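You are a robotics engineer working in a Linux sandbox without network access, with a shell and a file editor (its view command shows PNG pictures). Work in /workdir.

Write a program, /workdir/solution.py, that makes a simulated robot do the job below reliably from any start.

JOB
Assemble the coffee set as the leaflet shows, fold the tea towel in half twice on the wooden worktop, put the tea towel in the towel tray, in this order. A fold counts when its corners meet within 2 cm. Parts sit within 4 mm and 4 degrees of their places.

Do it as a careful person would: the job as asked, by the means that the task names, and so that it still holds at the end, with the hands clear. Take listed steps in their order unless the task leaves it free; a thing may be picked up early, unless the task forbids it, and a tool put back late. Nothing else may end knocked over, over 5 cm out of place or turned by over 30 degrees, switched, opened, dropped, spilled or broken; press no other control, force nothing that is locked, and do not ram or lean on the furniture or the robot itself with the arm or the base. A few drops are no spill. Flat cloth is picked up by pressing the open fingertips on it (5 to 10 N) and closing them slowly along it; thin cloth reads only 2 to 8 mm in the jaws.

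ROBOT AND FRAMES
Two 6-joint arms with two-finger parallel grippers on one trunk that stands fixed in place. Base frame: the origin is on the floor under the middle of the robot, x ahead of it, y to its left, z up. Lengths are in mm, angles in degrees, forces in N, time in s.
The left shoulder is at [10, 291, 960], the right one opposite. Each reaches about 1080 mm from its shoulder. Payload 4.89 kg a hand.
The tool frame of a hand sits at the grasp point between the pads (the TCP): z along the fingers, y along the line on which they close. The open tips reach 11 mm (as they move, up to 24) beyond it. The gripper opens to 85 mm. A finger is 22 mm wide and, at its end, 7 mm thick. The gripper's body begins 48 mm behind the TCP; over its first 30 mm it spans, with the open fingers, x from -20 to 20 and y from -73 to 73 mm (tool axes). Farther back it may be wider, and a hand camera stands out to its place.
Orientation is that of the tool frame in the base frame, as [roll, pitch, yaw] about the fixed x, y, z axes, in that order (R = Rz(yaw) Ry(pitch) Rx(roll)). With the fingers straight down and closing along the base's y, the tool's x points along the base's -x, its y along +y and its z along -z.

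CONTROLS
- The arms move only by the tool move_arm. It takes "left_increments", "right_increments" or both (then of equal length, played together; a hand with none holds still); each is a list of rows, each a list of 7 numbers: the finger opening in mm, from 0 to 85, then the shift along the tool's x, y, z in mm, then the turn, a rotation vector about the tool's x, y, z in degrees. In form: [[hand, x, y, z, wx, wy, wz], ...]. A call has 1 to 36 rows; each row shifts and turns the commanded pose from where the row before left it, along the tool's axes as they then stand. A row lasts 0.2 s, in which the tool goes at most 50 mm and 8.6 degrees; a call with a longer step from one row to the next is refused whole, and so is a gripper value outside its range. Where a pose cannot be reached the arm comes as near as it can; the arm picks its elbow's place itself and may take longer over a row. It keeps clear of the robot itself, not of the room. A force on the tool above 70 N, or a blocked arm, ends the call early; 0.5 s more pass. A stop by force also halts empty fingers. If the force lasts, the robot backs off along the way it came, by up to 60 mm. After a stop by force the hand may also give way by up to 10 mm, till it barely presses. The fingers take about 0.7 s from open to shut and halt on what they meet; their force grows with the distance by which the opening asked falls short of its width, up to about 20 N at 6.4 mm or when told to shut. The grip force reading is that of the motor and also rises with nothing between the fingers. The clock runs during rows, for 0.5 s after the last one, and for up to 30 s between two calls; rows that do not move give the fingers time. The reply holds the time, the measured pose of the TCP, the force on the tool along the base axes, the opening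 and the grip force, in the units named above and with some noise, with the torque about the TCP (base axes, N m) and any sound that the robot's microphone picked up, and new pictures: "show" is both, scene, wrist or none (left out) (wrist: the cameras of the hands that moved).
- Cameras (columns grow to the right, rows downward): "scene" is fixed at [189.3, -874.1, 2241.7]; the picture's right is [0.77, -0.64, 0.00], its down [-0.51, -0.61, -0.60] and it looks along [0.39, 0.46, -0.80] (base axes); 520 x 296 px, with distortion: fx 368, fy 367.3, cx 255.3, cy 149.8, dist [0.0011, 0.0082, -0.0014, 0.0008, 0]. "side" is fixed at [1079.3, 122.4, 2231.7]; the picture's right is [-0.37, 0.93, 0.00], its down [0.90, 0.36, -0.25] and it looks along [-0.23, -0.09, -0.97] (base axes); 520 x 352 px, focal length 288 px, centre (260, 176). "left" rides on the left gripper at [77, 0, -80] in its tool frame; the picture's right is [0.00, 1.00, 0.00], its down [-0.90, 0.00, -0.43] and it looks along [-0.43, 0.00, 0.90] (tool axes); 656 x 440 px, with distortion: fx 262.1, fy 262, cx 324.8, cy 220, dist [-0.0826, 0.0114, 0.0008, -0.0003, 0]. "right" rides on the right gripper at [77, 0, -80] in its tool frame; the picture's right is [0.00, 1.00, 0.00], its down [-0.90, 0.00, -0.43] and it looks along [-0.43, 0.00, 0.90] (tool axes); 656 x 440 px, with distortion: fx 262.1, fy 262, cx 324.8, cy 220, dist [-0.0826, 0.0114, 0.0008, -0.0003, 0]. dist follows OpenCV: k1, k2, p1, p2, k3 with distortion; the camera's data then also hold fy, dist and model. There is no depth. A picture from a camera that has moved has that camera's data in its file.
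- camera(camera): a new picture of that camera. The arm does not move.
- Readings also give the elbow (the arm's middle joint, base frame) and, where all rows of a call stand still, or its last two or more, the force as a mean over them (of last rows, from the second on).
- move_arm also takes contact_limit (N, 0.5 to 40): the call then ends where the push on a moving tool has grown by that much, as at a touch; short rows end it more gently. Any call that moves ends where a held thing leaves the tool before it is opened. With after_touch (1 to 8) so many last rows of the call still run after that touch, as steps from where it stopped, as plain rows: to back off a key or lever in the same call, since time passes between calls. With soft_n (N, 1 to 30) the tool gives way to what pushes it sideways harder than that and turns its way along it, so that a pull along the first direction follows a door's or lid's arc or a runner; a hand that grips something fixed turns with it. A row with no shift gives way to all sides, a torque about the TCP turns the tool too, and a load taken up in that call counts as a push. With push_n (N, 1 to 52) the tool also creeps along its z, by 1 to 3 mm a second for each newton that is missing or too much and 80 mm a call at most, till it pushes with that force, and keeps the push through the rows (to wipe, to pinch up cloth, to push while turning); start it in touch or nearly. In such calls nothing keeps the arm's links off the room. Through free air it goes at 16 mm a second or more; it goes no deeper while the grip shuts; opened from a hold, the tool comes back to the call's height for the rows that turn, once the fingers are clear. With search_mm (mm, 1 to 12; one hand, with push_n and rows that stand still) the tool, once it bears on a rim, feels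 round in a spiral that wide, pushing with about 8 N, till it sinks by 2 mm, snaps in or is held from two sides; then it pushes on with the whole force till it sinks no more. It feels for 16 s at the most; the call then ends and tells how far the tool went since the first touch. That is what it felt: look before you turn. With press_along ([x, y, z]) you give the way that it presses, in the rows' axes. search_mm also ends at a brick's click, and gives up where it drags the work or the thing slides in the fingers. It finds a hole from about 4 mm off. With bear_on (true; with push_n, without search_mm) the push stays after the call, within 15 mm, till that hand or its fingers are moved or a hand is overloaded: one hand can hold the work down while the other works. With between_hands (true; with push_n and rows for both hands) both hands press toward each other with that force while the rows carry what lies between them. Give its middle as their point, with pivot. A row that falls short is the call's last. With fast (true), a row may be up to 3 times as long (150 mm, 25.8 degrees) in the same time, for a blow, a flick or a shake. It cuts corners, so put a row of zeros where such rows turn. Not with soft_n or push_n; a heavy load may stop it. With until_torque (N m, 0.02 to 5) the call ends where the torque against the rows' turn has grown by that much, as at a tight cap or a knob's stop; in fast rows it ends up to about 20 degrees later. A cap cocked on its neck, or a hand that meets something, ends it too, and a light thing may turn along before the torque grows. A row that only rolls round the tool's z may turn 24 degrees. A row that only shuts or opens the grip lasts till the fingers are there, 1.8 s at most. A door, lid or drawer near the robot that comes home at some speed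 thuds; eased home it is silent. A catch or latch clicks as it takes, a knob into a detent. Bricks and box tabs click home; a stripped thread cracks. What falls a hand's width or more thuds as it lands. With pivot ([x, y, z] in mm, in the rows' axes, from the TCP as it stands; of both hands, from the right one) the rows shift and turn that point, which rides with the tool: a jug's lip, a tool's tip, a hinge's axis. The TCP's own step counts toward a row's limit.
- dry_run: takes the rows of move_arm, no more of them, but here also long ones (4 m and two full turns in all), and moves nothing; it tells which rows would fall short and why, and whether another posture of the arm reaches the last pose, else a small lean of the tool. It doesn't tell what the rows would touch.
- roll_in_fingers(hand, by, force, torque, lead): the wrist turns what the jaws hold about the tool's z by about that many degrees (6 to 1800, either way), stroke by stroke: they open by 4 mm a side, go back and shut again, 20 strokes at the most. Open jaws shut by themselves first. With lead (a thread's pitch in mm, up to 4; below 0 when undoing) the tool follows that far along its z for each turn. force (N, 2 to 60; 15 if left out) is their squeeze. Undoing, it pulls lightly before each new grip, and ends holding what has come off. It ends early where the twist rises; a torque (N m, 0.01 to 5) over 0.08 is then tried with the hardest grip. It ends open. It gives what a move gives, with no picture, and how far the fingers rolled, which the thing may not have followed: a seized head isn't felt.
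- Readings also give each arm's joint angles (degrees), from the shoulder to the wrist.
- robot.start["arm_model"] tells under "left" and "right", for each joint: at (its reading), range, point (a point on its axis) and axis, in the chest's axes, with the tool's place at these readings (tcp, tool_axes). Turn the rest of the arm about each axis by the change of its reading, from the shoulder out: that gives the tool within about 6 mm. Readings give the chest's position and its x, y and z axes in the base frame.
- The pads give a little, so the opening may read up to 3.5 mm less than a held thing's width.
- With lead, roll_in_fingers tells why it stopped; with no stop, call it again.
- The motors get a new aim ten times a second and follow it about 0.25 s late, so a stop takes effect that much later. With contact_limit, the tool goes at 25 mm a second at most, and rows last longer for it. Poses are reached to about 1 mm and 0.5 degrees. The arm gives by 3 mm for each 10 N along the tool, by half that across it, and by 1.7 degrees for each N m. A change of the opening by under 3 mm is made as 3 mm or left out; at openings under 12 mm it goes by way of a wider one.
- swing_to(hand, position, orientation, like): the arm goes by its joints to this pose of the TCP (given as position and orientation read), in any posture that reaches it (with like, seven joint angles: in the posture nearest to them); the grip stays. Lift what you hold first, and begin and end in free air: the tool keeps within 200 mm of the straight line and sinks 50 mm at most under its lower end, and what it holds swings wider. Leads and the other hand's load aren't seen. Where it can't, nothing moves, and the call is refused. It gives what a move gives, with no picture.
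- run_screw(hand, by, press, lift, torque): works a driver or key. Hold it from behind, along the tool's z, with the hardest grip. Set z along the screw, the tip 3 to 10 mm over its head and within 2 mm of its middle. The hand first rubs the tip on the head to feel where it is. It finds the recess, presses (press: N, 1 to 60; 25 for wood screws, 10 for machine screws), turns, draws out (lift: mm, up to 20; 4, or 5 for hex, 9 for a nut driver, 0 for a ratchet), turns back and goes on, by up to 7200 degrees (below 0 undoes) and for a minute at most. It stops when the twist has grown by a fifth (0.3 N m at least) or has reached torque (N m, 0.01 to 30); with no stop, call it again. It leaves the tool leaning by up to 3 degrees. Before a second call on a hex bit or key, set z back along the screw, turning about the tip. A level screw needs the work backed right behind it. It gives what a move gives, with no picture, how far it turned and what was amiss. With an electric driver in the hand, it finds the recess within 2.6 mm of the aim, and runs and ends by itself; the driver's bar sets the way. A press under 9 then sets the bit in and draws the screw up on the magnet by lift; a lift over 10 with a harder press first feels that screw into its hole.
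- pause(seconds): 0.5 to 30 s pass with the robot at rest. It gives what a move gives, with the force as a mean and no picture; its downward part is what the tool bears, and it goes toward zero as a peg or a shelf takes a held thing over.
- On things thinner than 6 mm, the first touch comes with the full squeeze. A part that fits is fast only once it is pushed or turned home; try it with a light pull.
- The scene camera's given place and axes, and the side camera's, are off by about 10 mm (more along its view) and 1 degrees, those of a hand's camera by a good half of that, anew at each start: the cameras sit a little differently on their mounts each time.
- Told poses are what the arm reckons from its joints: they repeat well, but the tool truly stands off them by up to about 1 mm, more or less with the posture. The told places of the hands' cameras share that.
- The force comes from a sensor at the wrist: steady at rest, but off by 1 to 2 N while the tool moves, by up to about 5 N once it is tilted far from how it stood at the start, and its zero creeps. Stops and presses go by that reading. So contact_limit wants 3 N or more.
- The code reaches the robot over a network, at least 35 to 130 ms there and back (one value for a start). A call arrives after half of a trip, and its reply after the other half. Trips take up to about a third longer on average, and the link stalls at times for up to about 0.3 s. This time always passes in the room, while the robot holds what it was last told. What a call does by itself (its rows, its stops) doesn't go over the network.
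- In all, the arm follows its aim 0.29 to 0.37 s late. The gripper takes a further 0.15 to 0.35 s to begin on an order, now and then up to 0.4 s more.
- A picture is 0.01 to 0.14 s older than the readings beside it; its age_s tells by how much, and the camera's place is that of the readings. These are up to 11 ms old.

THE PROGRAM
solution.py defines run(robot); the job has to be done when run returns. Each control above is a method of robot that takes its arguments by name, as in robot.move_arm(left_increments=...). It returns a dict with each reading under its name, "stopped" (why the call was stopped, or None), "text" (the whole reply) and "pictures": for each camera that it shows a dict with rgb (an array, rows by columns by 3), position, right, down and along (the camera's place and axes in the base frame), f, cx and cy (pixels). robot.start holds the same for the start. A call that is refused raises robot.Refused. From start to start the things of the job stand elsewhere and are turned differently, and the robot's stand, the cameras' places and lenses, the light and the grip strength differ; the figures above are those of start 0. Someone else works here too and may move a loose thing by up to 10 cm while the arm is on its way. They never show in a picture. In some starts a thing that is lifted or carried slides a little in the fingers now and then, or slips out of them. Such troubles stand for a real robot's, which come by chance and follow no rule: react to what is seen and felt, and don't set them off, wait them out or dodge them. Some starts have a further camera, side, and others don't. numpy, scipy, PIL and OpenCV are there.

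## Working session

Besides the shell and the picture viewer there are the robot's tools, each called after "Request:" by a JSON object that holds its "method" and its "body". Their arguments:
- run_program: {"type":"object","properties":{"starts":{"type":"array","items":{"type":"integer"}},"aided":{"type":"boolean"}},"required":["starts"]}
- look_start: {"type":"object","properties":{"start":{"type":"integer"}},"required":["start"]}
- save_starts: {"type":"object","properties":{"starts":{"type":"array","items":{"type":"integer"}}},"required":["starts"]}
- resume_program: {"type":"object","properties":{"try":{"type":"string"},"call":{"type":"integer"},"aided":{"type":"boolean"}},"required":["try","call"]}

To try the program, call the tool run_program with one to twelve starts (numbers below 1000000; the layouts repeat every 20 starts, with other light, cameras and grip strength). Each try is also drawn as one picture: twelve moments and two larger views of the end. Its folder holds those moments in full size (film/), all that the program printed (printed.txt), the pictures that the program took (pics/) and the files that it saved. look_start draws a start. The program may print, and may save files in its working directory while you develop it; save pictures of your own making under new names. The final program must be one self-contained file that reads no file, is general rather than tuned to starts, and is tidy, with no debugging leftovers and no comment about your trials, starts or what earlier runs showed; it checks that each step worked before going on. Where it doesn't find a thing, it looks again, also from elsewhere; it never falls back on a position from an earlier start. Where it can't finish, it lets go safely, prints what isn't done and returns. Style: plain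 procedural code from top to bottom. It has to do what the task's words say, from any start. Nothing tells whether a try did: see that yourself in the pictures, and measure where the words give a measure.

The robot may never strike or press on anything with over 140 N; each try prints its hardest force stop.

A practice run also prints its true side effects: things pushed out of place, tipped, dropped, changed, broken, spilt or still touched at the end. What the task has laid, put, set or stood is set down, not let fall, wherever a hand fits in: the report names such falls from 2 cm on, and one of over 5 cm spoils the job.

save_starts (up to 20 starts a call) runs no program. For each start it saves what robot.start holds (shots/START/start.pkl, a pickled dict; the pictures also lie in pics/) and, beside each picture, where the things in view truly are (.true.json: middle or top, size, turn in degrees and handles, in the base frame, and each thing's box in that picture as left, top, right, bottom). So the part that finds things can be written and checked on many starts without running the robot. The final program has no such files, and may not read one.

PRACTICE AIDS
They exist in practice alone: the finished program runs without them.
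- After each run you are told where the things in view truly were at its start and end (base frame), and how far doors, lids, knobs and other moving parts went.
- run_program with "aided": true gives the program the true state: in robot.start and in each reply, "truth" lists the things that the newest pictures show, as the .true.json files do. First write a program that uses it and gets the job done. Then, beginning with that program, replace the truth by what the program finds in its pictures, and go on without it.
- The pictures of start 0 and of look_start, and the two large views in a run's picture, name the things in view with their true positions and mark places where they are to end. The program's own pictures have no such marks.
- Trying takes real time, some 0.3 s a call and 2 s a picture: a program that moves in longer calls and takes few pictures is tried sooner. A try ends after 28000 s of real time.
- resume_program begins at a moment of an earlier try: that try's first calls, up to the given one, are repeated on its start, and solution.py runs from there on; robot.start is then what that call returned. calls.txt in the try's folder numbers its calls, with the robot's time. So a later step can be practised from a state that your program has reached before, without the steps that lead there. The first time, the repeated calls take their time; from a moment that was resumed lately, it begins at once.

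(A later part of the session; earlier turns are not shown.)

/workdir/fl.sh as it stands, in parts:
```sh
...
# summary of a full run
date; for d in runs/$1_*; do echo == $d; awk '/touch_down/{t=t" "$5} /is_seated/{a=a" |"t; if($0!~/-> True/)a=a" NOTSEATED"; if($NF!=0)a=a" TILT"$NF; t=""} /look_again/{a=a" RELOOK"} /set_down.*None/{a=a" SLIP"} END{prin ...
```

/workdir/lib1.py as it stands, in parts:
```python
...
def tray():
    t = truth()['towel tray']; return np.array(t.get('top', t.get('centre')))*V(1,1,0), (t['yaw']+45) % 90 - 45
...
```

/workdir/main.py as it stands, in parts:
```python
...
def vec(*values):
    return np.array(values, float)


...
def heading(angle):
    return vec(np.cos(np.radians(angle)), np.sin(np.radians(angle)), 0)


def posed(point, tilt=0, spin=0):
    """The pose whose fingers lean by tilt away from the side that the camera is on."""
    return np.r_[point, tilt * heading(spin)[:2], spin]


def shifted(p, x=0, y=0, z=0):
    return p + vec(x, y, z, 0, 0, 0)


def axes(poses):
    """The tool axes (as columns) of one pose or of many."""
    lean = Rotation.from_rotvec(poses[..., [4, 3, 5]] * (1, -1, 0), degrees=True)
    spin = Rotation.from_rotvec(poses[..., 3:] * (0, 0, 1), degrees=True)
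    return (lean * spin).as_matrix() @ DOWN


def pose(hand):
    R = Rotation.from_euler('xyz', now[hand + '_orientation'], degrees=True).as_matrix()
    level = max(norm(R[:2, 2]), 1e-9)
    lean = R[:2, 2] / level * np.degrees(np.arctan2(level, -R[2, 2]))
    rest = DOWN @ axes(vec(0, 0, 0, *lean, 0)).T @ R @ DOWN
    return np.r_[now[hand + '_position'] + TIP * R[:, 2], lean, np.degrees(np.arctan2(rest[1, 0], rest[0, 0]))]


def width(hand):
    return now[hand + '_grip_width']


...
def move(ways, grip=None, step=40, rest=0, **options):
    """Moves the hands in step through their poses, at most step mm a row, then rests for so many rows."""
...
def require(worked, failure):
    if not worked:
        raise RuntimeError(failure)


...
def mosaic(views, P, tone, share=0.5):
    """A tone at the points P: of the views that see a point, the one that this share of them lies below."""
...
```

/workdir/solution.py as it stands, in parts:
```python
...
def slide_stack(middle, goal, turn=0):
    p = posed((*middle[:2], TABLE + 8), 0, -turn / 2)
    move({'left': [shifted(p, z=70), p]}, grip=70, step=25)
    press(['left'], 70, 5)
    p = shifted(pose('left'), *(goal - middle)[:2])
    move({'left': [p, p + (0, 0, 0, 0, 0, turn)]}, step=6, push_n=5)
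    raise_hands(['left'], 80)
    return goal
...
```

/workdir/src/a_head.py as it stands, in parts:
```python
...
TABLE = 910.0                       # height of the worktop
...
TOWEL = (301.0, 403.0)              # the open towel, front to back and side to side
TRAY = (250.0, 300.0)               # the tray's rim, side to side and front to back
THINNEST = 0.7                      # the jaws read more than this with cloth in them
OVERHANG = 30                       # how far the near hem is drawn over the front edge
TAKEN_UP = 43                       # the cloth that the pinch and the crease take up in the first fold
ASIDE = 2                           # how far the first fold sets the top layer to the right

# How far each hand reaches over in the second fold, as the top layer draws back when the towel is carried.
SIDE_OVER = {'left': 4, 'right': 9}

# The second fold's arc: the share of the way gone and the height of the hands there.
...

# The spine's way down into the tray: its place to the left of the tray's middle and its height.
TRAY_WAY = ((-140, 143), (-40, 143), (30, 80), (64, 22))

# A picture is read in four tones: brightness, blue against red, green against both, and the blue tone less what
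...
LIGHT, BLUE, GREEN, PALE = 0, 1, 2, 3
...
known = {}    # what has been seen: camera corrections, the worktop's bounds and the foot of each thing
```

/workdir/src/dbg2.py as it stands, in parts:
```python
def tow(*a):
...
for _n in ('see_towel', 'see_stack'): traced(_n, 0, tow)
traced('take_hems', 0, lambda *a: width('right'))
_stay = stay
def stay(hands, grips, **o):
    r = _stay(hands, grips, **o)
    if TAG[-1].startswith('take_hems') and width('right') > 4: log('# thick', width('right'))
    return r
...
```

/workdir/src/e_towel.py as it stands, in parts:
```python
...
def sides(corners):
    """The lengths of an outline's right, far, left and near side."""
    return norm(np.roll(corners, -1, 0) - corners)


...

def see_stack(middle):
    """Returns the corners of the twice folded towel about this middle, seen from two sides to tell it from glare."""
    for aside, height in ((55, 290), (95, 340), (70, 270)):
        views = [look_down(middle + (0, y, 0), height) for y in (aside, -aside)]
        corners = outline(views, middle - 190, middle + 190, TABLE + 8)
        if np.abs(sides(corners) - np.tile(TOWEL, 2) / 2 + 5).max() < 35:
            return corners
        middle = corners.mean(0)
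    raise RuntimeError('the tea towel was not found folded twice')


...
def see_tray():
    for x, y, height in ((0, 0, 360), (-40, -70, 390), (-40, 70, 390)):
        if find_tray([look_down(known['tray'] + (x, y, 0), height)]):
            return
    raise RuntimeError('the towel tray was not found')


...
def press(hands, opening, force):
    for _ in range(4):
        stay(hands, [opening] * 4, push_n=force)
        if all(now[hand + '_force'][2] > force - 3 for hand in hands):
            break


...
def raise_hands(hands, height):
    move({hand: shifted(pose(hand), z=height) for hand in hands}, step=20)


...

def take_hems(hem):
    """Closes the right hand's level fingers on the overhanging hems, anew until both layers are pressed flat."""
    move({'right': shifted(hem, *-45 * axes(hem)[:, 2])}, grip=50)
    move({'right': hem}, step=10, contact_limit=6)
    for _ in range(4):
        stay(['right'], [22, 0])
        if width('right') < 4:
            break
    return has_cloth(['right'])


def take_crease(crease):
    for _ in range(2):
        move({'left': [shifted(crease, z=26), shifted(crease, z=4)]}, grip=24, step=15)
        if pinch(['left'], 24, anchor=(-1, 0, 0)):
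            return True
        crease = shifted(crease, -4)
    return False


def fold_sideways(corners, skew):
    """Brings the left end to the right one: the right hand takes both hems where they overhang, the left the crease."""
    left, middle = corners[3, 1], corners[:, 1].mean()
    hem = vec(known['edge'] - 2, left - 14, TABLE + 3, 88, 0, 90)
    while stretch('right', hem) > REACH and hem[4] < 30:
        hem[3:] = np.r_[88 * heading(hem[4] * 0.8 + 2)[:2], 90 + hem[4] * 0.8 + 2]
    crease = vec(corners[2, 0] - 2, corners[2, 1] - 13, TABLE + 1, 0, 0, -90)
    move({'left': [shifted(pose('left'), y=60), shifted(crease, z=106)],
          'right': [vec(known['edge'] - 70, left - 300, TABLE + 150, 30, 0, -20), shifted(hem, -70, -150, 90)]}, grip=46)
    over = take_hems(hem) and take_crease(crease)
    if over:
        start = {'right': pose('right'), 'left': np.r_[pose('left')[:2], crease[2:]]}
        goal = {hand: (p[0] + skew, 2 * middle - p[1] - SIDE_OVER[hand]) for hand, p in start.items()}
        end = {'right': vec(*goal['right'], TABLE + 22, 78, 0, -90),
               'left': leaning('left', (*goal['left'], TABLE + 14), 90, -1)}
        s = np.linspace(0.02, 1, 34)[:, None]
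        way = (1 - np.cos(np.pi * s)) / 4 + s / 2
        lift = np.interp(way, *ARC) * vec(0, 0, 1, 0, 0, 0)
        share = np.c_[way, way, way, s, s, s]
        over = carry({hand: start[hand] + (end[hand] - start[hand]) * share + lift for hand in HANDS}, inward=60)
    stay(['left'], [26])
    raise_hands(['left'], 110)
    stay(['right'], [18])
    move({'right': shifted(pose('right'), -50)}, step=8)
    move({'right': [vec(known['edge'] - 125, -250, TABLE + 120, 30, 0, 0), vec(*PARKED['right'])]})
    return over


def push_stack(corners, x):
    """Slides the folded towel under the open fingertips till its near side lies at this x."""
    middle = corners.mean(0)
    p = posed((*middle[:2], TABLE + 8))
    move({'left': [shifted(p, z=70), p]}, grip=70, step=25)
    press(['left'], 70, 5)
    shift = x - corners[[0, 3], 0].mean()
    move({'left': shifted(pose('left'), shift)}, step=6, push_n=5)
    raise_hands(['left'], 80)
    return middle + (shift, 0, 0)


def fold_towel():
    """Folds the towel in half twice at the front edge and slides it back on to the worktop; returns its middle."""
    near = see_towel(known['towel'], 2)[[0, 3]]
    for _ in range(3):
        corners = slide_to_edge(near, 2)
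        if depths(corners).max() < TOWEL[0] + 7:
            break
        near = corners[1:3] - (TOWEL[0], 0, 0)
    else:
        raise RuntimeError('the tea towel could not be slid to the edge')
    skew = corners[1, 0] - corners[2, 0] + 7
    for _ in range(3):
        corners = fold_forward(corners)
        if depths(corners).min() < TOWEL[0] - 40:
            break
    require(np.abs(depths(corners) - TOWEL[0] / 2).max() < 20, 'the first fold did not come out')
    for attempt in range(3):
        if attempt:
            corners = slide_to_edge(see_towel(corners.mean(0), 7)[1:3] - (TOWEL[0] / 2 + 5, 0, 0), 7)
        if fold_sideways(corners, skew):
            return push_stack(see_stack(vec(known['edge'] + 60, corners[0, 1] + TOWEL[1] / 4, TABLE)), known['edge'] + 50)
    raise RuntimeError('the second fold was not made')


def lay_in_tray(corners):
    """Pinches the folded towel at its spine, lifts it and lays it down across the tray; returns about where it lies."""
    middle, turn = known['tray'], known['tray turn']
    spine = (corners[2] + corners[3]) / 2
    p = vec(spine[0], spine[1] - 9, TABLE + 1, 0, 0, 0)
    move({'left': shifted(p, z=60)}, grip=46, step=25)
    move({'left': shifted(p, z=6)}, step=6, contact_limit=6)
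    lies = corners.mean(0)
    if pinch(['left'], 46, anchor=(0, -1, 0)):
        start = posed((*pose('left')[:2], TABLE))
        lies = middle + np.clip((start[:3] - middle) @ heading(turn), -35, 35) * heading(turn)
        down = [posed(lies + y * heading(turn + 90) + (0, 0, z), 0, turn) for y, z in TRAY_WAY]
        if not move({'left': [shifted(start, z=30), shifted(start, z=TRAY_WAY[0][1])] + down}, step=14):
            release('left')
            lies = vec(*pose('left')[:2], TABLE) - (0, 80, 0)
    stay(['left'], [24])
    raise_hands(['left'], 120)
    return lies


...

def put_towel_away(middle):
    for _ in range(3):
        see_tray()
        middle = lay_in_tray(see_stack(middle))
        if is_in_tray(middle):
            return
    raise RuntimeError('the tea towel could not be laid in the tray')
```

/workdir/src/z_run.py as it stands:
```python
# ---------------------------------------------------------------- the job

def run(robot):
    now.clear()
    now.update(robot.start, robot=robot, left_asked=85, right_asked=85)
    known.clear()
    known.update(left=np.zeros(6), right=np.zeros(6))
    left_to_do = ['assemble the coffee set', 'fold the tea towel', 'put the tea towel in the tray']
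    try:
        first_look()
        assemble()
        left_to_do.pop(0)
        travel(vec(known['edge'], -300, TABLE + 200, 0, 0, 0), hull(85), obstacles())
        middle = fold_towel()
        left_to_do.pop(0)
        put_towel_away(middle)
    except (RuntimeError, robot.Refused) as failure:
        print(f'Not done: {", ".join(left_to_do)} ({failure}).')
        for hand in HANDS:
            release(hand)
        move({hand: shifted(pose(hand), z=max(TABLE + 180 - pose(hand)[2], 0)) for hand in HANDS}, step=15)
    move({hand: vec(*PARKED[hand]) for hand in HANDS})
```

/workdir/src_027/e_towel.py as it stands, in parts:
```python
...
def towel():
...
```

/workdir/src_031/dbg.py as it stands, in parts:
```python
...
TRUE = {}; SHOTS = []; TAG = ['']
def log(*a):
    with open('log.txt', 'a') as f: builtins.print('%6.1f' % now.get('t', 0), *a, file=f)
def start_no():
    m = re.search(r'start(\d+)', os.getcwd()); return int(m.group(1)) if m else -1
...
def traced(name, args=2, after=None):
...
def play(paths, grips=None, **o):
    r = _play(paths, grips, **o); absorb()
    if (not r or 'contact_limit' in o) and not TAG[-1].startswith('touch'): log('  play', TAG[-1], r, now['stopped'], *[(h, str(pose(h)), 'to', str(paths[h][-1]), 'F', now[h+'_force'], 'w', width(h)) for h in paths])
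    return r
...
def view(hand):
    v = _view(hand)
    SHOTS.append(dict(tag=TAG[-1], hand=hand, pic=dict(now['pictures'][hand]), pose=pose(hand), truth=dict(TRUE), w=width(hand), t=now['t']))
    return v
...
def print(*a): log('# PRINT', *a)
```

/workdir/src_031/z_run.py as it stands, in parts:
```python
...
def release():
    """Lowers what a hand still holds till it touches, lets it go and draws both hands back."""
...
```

```bash
cd /workdir; for d in runs/057_*; do echo == $d; sed -n '/fold_sideways/,$p' $d/log.txt | grep -v -E "see_tray|over$|fold_side|play   *True" | sed 's/cpu [0-9.]* //' | cut -c1-200; done; cat > tmp/mont.py <<'E'
from PIL import Image
import glob,sys
n=int(sys.argv[2]); rows=[sorted(glob.glob(d+'/pics/*left.png'))[-n:] for d in sorted(glob.glob(f'runs/{sys.argv[1]}_*'))]
W,H=394,264
cols=n if n>1 else 4
ims=sum(rows,[])
im=Image.new('RGB',(W*cols,H*-(-len(ims)//cols)))
for i,x in enumerate(ims): im.paste(Image.open(x).resize((W,H)),(i%cols*W,i//cols*H))
im.save('tmp/m.png')
E
python3 tmp/mont.py 057 4
```

```text
== runs/057_start720
 117.2 # see_stack -> (552,-120) (702,-120) (700,85) (541,77) TRUE c0(-7,-114,-5) c1(-5,+3,5) c2(-8,-7,5) c3(-2,-2,10) top 19 MAX 11
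 139.4 # see_stack -> (607,-71) (814,-65) (803,94) (603,77) TRUE c0(40,68,1) c1(+3,+2,11) c2(-8,+6,12) c3(-1,+1,16) top 18 MAX 12
 159.6 # clamp 3.7
 159.6 # peek clamped TRUE c0(-20,68,-3) c1(+2,+3,8) c2(-9,+6,7) c3(-2,+2,13) top 18 MAX 11
 159.6 # stretch [743, 621, 523, 474]
 164.1 # hang 3.7 TRUE c0(59,57,243) c1(+14,+8,247) c2(+6,+11,252) c3(+22,+13,252) top 258 MAX 26
 175.1 # half 3.7 TRUE c0(252,513,134) c1(+14,+10,137) c2(+7,+14,142) c3(+22,+14,142) top 147 MAX 26
 178.0 # down 3.7 TRUE c0(143,519,21) c1(+8,+6,29) c2(+1,+10,29) c3(+18,+11,39) top 43 MAX 21
 186.9 # end TRUE c0(139,526,5) c1(+6,+3,15) c2(+2,+6,17) c3(+13,+4,21) top 25 MAX 14
== runs/057_start726
 122.7 # see_stack -> (554,-116) (705,-121) (709,81) (548,76) TRUE c0(-11,-112,-5) c1(-3,+4,6) c2(-8,-4,4) c3(-1,-4,9) top 19 MAX 9
 146.4 # see_stack -> (610,-66) (814,-66) (807,93) (610,84) TRUE c0(42,74,1) c1(+3,+2,10) c2(-7,+7,10) c3(-3,+2,14) top 19 MAX 11
 167.1 # clamp 3.6
 167.1 # peek clamped TRUE c0(-20,73,-3) c1(+3,+2,8) c2(-7,+7,6) c3(-3,+4,13) top 20 MAX 11
 167.1 # stretch [682, 557, 457, 407]
 171.6 # hang 3.6 TRUE c0(57,60,242) c1(+14,+8,246) c2(+5,+12,249) c3(+20,+16,252) top 258 MAX 26
 182.1 # half 3.6 TRUE c0(182,513,135) c1(+16,+8,137) c2(+8,+13,141) c3(+21,+14,143) top 148 MAX 25
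 185.0 # down 3.6 TRUE c0(69,516,24) c1(+9,+4,32) c2(+1,+9,30) c3(+17,+12,41) top 45 MAX 21
 194.0 # end TRUE c0(64,520,5) c1(+6,+2,15) c2(+1,+9,15) c3(+12,+8,22) top 24 MAX 14
== runs/057_start740
 124.9 # see_stack -> (551,-118) (700,-121) (704,85) (542,79) TRUE c0(-6,-116,-5) c1(-4,+4,6) c2(-11,-3,3) c3(-7,+2,11) top 25 MAX 11
 147.4 # see_stack -> (605,-64) (813,-63) (807,97) (607,84) TRUE c0(38,69,1) c1(+3,+2,10) c2(-4,+10,8) c3(+2,+6,15) top 24 MAX 11
 168.1 # clamp 3.5
 168.1 # peek clamped TRUE c0(-21,68,-10) c1(+0,+4,0) c2(-6,+11,-5) c3(-1,+9,5) top 18 MAX 13
 168.1 # stretch [733, 610, 512, 463]
 172.7 # hang 3.5 TRUE c0(47,17,219) c1(+1,+21,229) c2(-6,+17,225) c3(+2,+39,234) top 259 MAX 39
 183.6 # half 3.5 TRUE c0(230,476,109) c1(+4,+19,119) c2(-3,+17,114) c3(+7,+35,124) top 149 MAX 36
 186.5 # down 3.5 TRUE c0(129,513,20) c1(+7,+6,29) c2(+3,+15,24) c3(+15,+15,36) top 48 MAX 21
 195.5 # end TRUE c0(127,521,5) c1(+5,+3,15) c2(+3,+11,13) c3(+11,+8,19) top 26 MAX 14
== runs/057_start746
 123.1 # see_stack -> (553,-118) (699,-120) (699,84) (541,76) TRUE c0(-9,-115,-14) c1(-8,+5,-5) c2(-10,-6,-2) c3(-9,+1,2) top 18 MAX 12
 145.6 # see_stack -> (608,-67) (812,-62) (803,97) (604,82) TRUE c0(38,75,1) c1(+5,+1,12) c2(-7,+0,16) c3(+2,+1,16) top 18 MAX 12
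 166.9 # clamp 3.6
 166.9 # peek clamped TRUE c0(-21,76,-4) c1(+4,+1,10) c2(-8,+1,13) c3(+1,+2,16) top 18 MAX 12
 166.9 # stretch [691, 566, 466, 416]
 171.5 # hang 3.6 TRUE c0(47,12,206) c1(-3,+31,224) c2(-2,+32,232) c3(+17,+61,241) top 257 MAX 63
 182.2 # half 3.6 TRUE c0(184,459,95) c1(-5,+32,116) c2(-3,+46,130) c3(+19,+66,133) top 147 MAX 69
 185.1 # down 3.6 TRUE c0(80,513,5) c1(+8,+12,18) c2(+5,+14,25) c3(+21,+18,37) top 44 MAX 28
 194.3 # end TRUE c0(79,527,5) c1(+8,+3,16) c2(+5,+1,21) c3(+17,+4,20) top 24 MAX 17
== runs/057_start760
 127.9 # see_stack -> (551,-113) (704,-114) (699,88) (541,80) TRUE c0(-6,-117,-5) c1(-5,+4,6) c2(-11,+4,5) c3(-4,+7,11) top 20 MAX 12
 152.4 # see_stack -> (611,-70) (806,-57) (808,92) (604,92) TRUE c0(235,-48,1) c1(-3,+0,12) c2(-2,-7,13) c3(-6,+1,17) top 19 MAX 9
 175.6 # clamp 3.2
 175.6 # peek clamped TRUE c0(172,-47,1) c1(-3,+0,12) c2(-2,-7,13) c3(-8,-2,17) top 18 MAX 8
 175.6 # stretch [733, 610, 512, 463]
 180.3 # hang 2.9 TRUE c0(79,-51,62) c1(+13,+2,64) c2(+9,-4,63) c3(+20,-3,72) top 262 MAX 20
 191.5 # half 2.9 TRUE c0(309,404,5) c1(+14,-4,13) c2(+15,-9,6) c3(+48,-14,7) top 151 MAX 50
 194.5 # down 2.9 TRUE c0(292,407,5) c1(+14,-2,11) c2(+34,-11,5) c3(+29,-9,16) top 49 MAX 36
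 203.7 # end TRUE c0(288,406,5) c1(+14,-2,11) c2(+33,-11,5) c3(+27,-10,15) top 40 MAX 35
== runs/057_start766
 116.2 # see_stack -> (551,-117) (701,-122) (705,83) (543,79) TRUE c0(-9,-115,-5) c1(-4,+5,6) c2(-11,-1,3) c3(-7,+3,10) top 18 MAX 11
 137.8 # see_stack -> (609,-69) (809,-64) (816,85) (608,92) TRUE c0(231,-53,1) c1(-5,+1,13) c2(+2,-6,12) c3(-3,-1,18) top 18 MAX 10
 158.0 # clamp 3.5
 158.0 # peek clamped TRUE c0(169,-53,1) c1(-4,+0,12) c2(+2,-6,11) c3(-7,-5,19) top 25 MAX 9
 158.0 # stretch [692, 567, 467, 417]
 162.6 # hang 3.2 TRUE c0(69,-33,59) c1(+11,-8,62) c2(+16,-7,52) c3(+24,-16,65) top 258 MAX 29
 173.4 # half 3.2 TRUE c0(247,403,5) c1(+24,-9,14) c2(+25,-5,10) c3(+65,-17,7) top 148 MAX 67
 176.3 # down 3.2 TRUE c0(241,400,5) c1(+23,+0,14) c2(+22,+6,9) c3(+35,-1,26) top 48 MAX 35
 185.0 # end TRUE c0(241,400,5) c1(+23,-1,14) c2(+22,+6,9) c3(+31,-3,25) top 31 MAX 31
```

View /workdir/tmp/m.png

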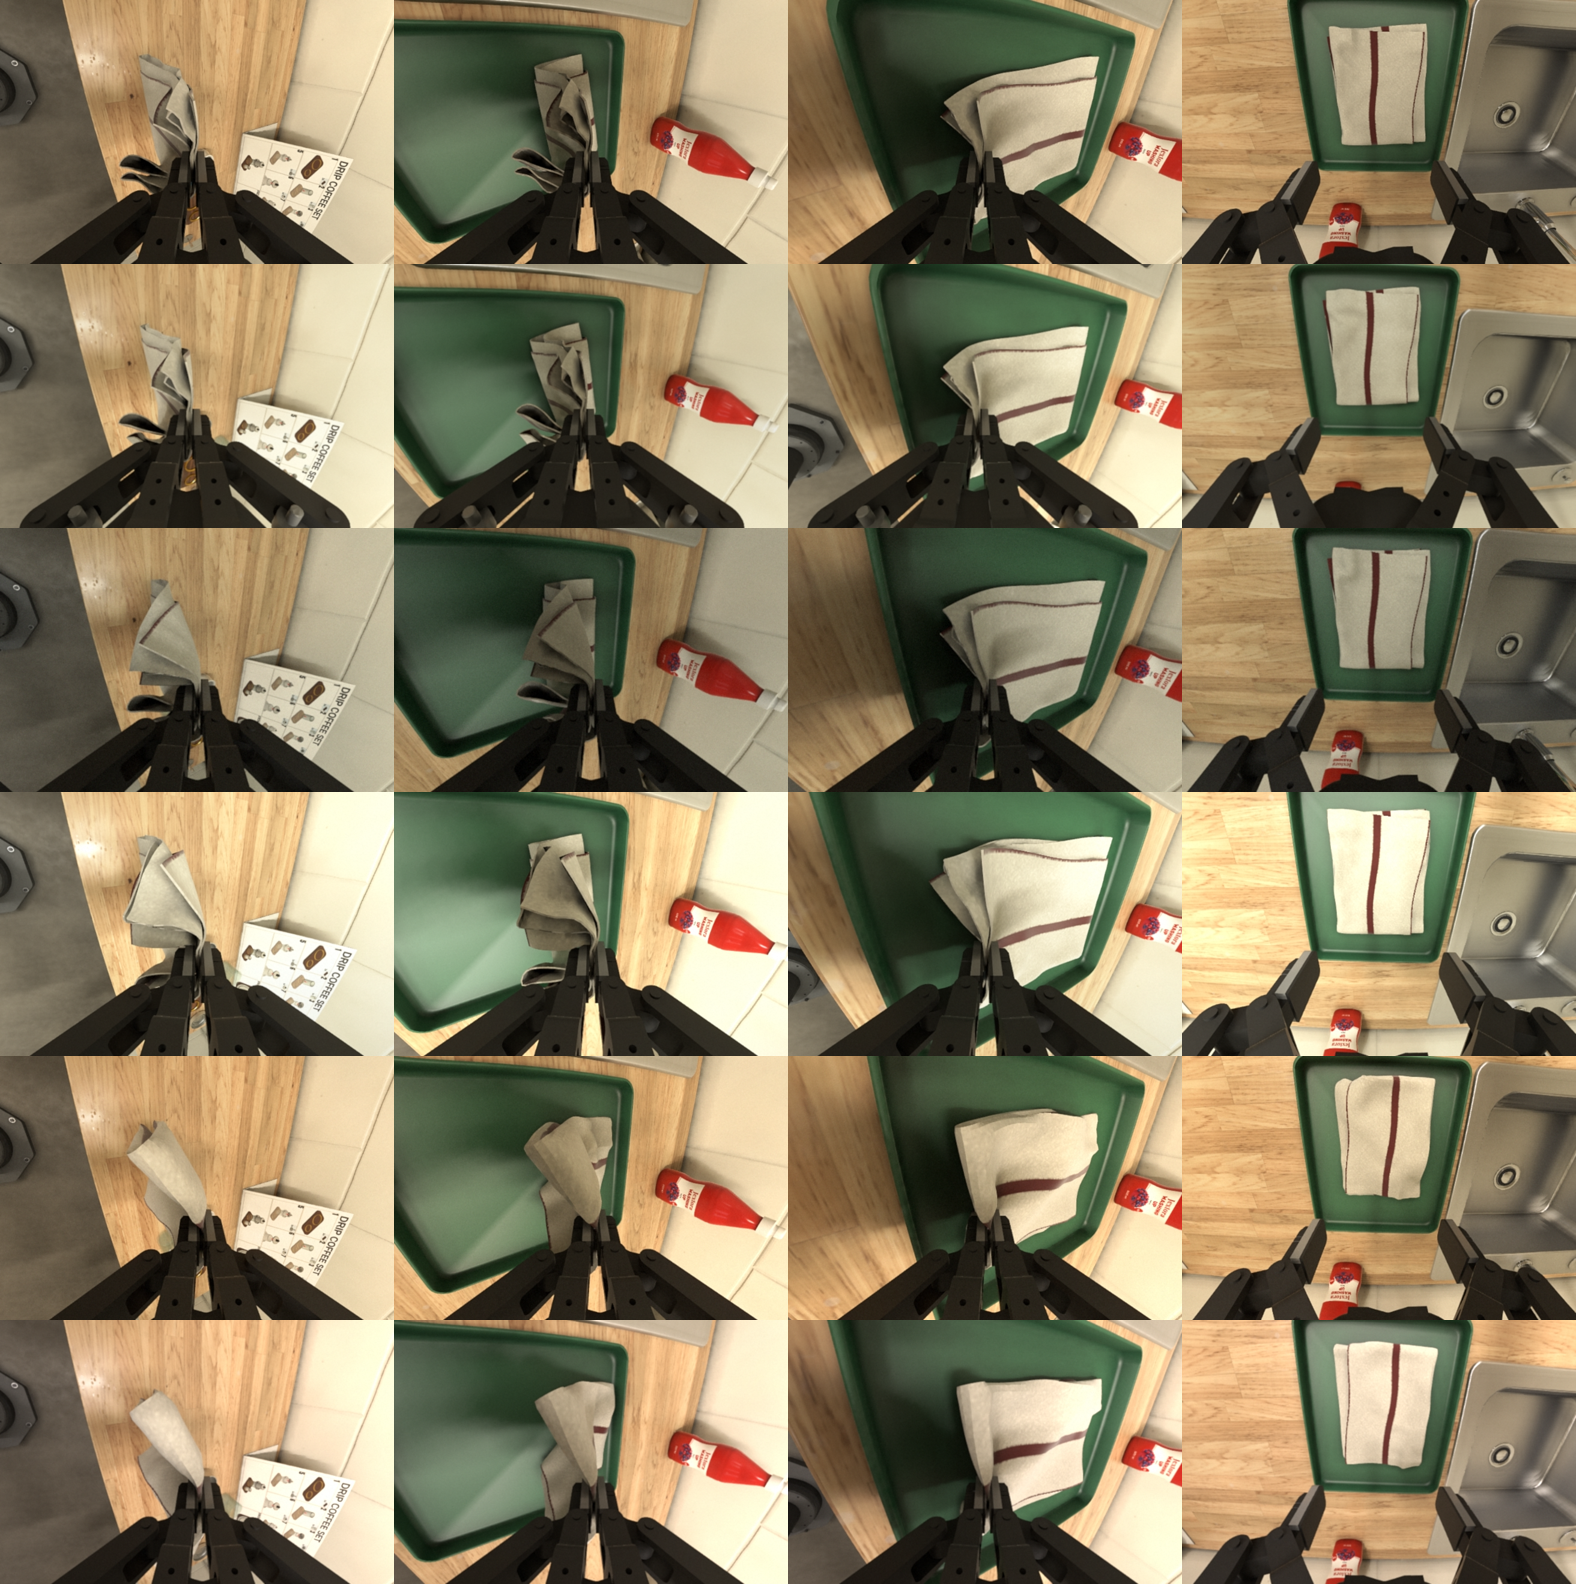

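```bash
cd /workdir; python3 - <<'E'
import re,glob,collections
D=collections.defaultdict(collections.Counter)
for f in glob.glob('runs/*_start*/log.txt'):
    no=int(re.search(r'start(\d+)',f).group(1))
    for m in re.findall(r"see_tray.*\[(\d+\.0, \d+\.0), 92\d",open(f).read()): D[no%20][m]+=1
print({k:dict(v) for k,v in D.items() if len(v)>1}, sum(sum(v.values()) for v in D.values()))
E
python3 - <<'E'
p='/workdir/src/a_head.py'; s=open(p).read()
s=s.replace("""TRAY = (250.0, 300.0) ""","""STACK = (147.0, 198.0)              # the same once it is folded twice
TRAY = (250.0, 300.0) """)
s=s.replace("""# How far each hand reaches over in the second fold, as the top layer draws back when the towel is carried.
SIDE_OVER = {'left': 4, 'right': 9}
""","""# How far each hand reaches over in the second fold, as the top layer draws back a little when it is let go.
SIDE_OVER = {'left': 4, 'right': 9}
""")
s=s.replace("""# The spine's way down into the tray: its place to the left of the tray's middle and its height.
TRAY_WAY = ((-140, 143), (-40, 143), (30, 80), (64, 22))
""","""# The ways of the fingertips that hold the folded towel, as distance ahead, height and forward lean: up from the
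# worktop's front edge, and down about the tray's middle.
WAY_UP = ((-2, 3, 88), (-3, 25, 75), (10, 80, 50), (45, 150, 30), (90, 235, 30))
WAY_DOWN = ((115, 235, 30), (35, 125, 30), (-35, 60, 42), (-76, 36, 55))
""")
open(p,'w').write(s)
p='/workdir/src/e_towel.py'; s=open(p).read()
s=s.replace('''def see_stack(middle):
    """Returns the corners of the twice folded towel about this middle, seen from two sides to tell it from glare."""''','''def see_stack(middle, size):
    """Returns the corners of the twice folded towel about this middle, seen from two sides to tell it from glare."""''')
s=s.replace("np.abs(sides(corners) - np.tile(TOWEL, 2) / 2 + 5).max() < 35","np.abs(sides(corners) - np.tile(size, 2)).max() < 33")
a=s.index("def take_hems(hem):"); b=s.index("def take_crease")
s=s[:a]+'''def take_hems(hand, hem, layers):
    """Closes a hand's level fingers on the overhanging hems, anew until all layers are pressed flat."""
    move({hand: shifted(hem, *-45 * axes(hem)[:, 2])}, grip=40 + 5 * layers)
    move({hand: hem}, step=10, contact_limit=6)
    for _ in range(4):
        stay([hand], [18 + 2 * layers, 0])
        if width(hand) < layers + 2:
            break
    return width(hand) > 0.7 * layers


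'''+s[b:]
s=s.replace("over = take_hems(hem) and take_crease(crease)","over = take_hems('right', hem, 2) and take_crease(crease)")
a=s.index("def push_stack"); b=s.index("def fold_towel")
s=s[:a]+'''def slide_stack(corners, x, y=0, turn=0):
    """Slides the folded towel under the open fingertips by x and y, then turns it; returns its new middle."""
    middle = corners.mean(0)
    p = posed((*middle[:2], TABLE + 8), 0, -turn / 2)
    move({'left': [shifted(p, z=70), p]}, grip=70, step=25)
    press(['left'], 70, 5)
    p = shifted(pose('left'), x, y)
    move({'left': [p, p + vec(0, 0, 0, 0, 0, turn)]}, step=6, push_n=5)
    raise_hands(['left'], 80)
    return middle + (x, y, 0)


'''+s[b:]
s=s.replace('''    """Folds the towel in half twice at the front edge and slides it back on to the worktop; returns its middle."""''','''    """Folds the towel in half twice at the front edge; returns the corners of the folded towel."""''')
s=s.replace("""            return push_stack(see_stack(vec(known['edge'] + 60, corners[0, 1] + TOWEL[1] / 4, TABLE)), known['edge'] + 50)
""","""            return see_stack(vec(known['edge'] + 60, corners[0, 1] + TOWEL[1] / 4, TABLE), STACK)
""")
a=s.index("def lay_in_tray")
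s=s[:a]+'''def lay_in_tray(y):
    """Clamps the folded towel's four overhanging edges at this y, lifts it and lays it down along the tray.

    Returns None once it is laid down, or else about where it was lost.
    """
    turn = known['tray turn']
    up = [vec(known['edge'] + x, y, TABLE + z, lean, 0, -90) for x, z, lean in WAY_UP]
    down = [np.r_[known['tray'] + x * heading(turn) + OFF_CENTRE * heading(turn + 90) + (0, 0, z), lean * heading(turn)[:2], turn - 90]
            for x, z, lean in WAY_DOWN]
    move({'left': [vec(known['edge'] - 70, y + 200, TABLE + 150, 30, 0, -20), shifted(up[0], -70, 60, 90)]})
    if not take_hems('left', up[0], 4):
        stay(['left'], [30])
        move({'left': [shifted(up[0], -50), shifted(up[0], -70, 60, 90), shifted(up[-1], -100)]}, step=15)
        return vec(known['edge'] + 70, y, TABLE)
    if move({'left': up[1:] + down[:2]}, step=14):
        move({'left': down[2:]}, step=5, contact_limit=5)
        lost = None
    else:
        lost = vec(max(pose('left')[0], known['edge'] + 70), pose('left')[1], TABLE)
        release('left')
    stay(['left'], [18])
    p = pose('left')
    move({'left': [shifted(p, *-26 * axes(p)[:, 2]), shifted(p, -30, 0, 130)]}, step=8)
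    return lost


def is_in_tray():
    """Whether the folded towel lies within the rim, with the tray's green showing to its right and left."""
    corners, turn = see_stack(known['tray'], STACK[::-1]), known['tray turn']
    within = np.abs((corners - known['tray']) @ np.c_[heading(turn + 90), heading(turn)]) < vec(*TRAY) / 2 + 10
    beside = np.linspace(corners[::3], corners[1:3], 12) + vec((0, -18, 0), (0, 18, 0))
    return within.all() and (mosaic([view('left')], beside, GREEN) > 0.1).mean() > 0.4


def put_towel_away(corners):
    """Turns the folded towel's open end toward the robot, draws it over the front edge and takes it to the tray."""
    middle = slide_stack(corners, known['edge'] + 135 - corners[:, 0].mean(), 30, turn=-90)
    for _ in range(3):
        see_tray()
        corners = see_stack(middle, STACK[::-1])
        near = corners[::3].mean(0)
        slide_stack(corners, known['edge'] - OVERHANG - near[0])
        middle = lay_in_tray(near[1] + OFF_CENTRE)
        if middle is None:
            break
    require(middle is None and is_in_tray(), 'the tea towel could not be laid in the tray')


'''
open(p,'w').write(s)
p='/workdir/src/a_head.py'; s=open(p).read()
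s=s.replace("""ASIDE = 2   ""","""OFF_CENTRE = 12                     # how far toward its four corners the folded towel's open end is clamped
ASIDE = 2   """)
open(p,'w').write(s)
p='/workdir/src/z_run.py'; s=open(p).read()
s=s.replace("middle = fold_towel()","corners = fold_towel()").replace("put_towel_away(middle)","put_towel_away(corners)")
open(p,'w').write(s)
p='/workdir/src/dbg2.py'; s=open(p).read()
s=s.replace("traced('take_hems', 0, lambda *a: width('right'))","traced('take_hems', 1, lambda h, *a: (width(h), tow() if h == 'left' else ''))")
s=s.replace("width('right') > 4: log('# thick', width('right'))","width(hands[0]) > 4: log('# thick', hands, width(hands[0]))")
open(p,'w').write(s)
E
cat > tmp/var.py <<'E'

def assemble(): pass
V = start_no()//20 % 3
if V: WAY_UP = ((-2, 5, 70), (-3, 25, 65)) + WAY_UP[2:]
if V == 1: WAY_DOWN = WAY_DOWN[:2] + ((-37, 57, 38), (-80, 28, 45))
if V == 2: WAY_DOWN = WAY_DOWN[:2] + ((-33, 70, 48), (-72, 50, 65))
E
cat > tmp/tab4.py <<'E'
import re,glob,sys,numpy as np
NV=int(sys.argv[1]); rows=[]
num=lambda s:[int(x) for x in re.findall(r'(?<![c\d])[-+]?\d+',re.sub(r'c\d(-c\d)?','',s))]
for run in sys.argv[2:]:
  for f in sorted(glob.glob(f'runs/{run}_start*/log.txt')):
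    L=open(f).read(); no=int(re.search(r'start(\d+)',f).group(1))
    st=[num(s) for s in re.findall(r'see_stack -> .*TRUE (.*)',L)]
    odd=re.findall('PRINT.*|thick.*|play.*False.{60}|crash',L)
    if len(st)<3: print(no,'incomplete',odd); continue
    w=re.findall(r'take_hems left -> \w+ cpu \S+ \(([\d.]+)',L)
    g=lambda s:' '.join('(%+3d,%+3d)'%(s[k],s[k+1]) for k in (3,6,9))+' M%2d'%s[-1]
    rows.append((no//20%NV,no,'w',*w,'M%2d |'%st[0][-1],g(st[1]),'|',g(st[-1]),'| d1 %+d d2 %+d d3 %+d'%tuple(st[-1][k]-st[1][k] for k in (3,6,9)),'top %d>%d'%(st[1][-2],st[-1][-2]),*odd))
for r in sorted(rows): print(*r)
E
./mk.sh src/dbg.py src/dbg2.py tmp/var.py
```

```text
{9: {'811.0, 447.0': 5, '811.0, 422.0': 1}, 1: {'769.0, 494.0': 5, '770.0, 459.0': 1}} 193
1005 main.py
```

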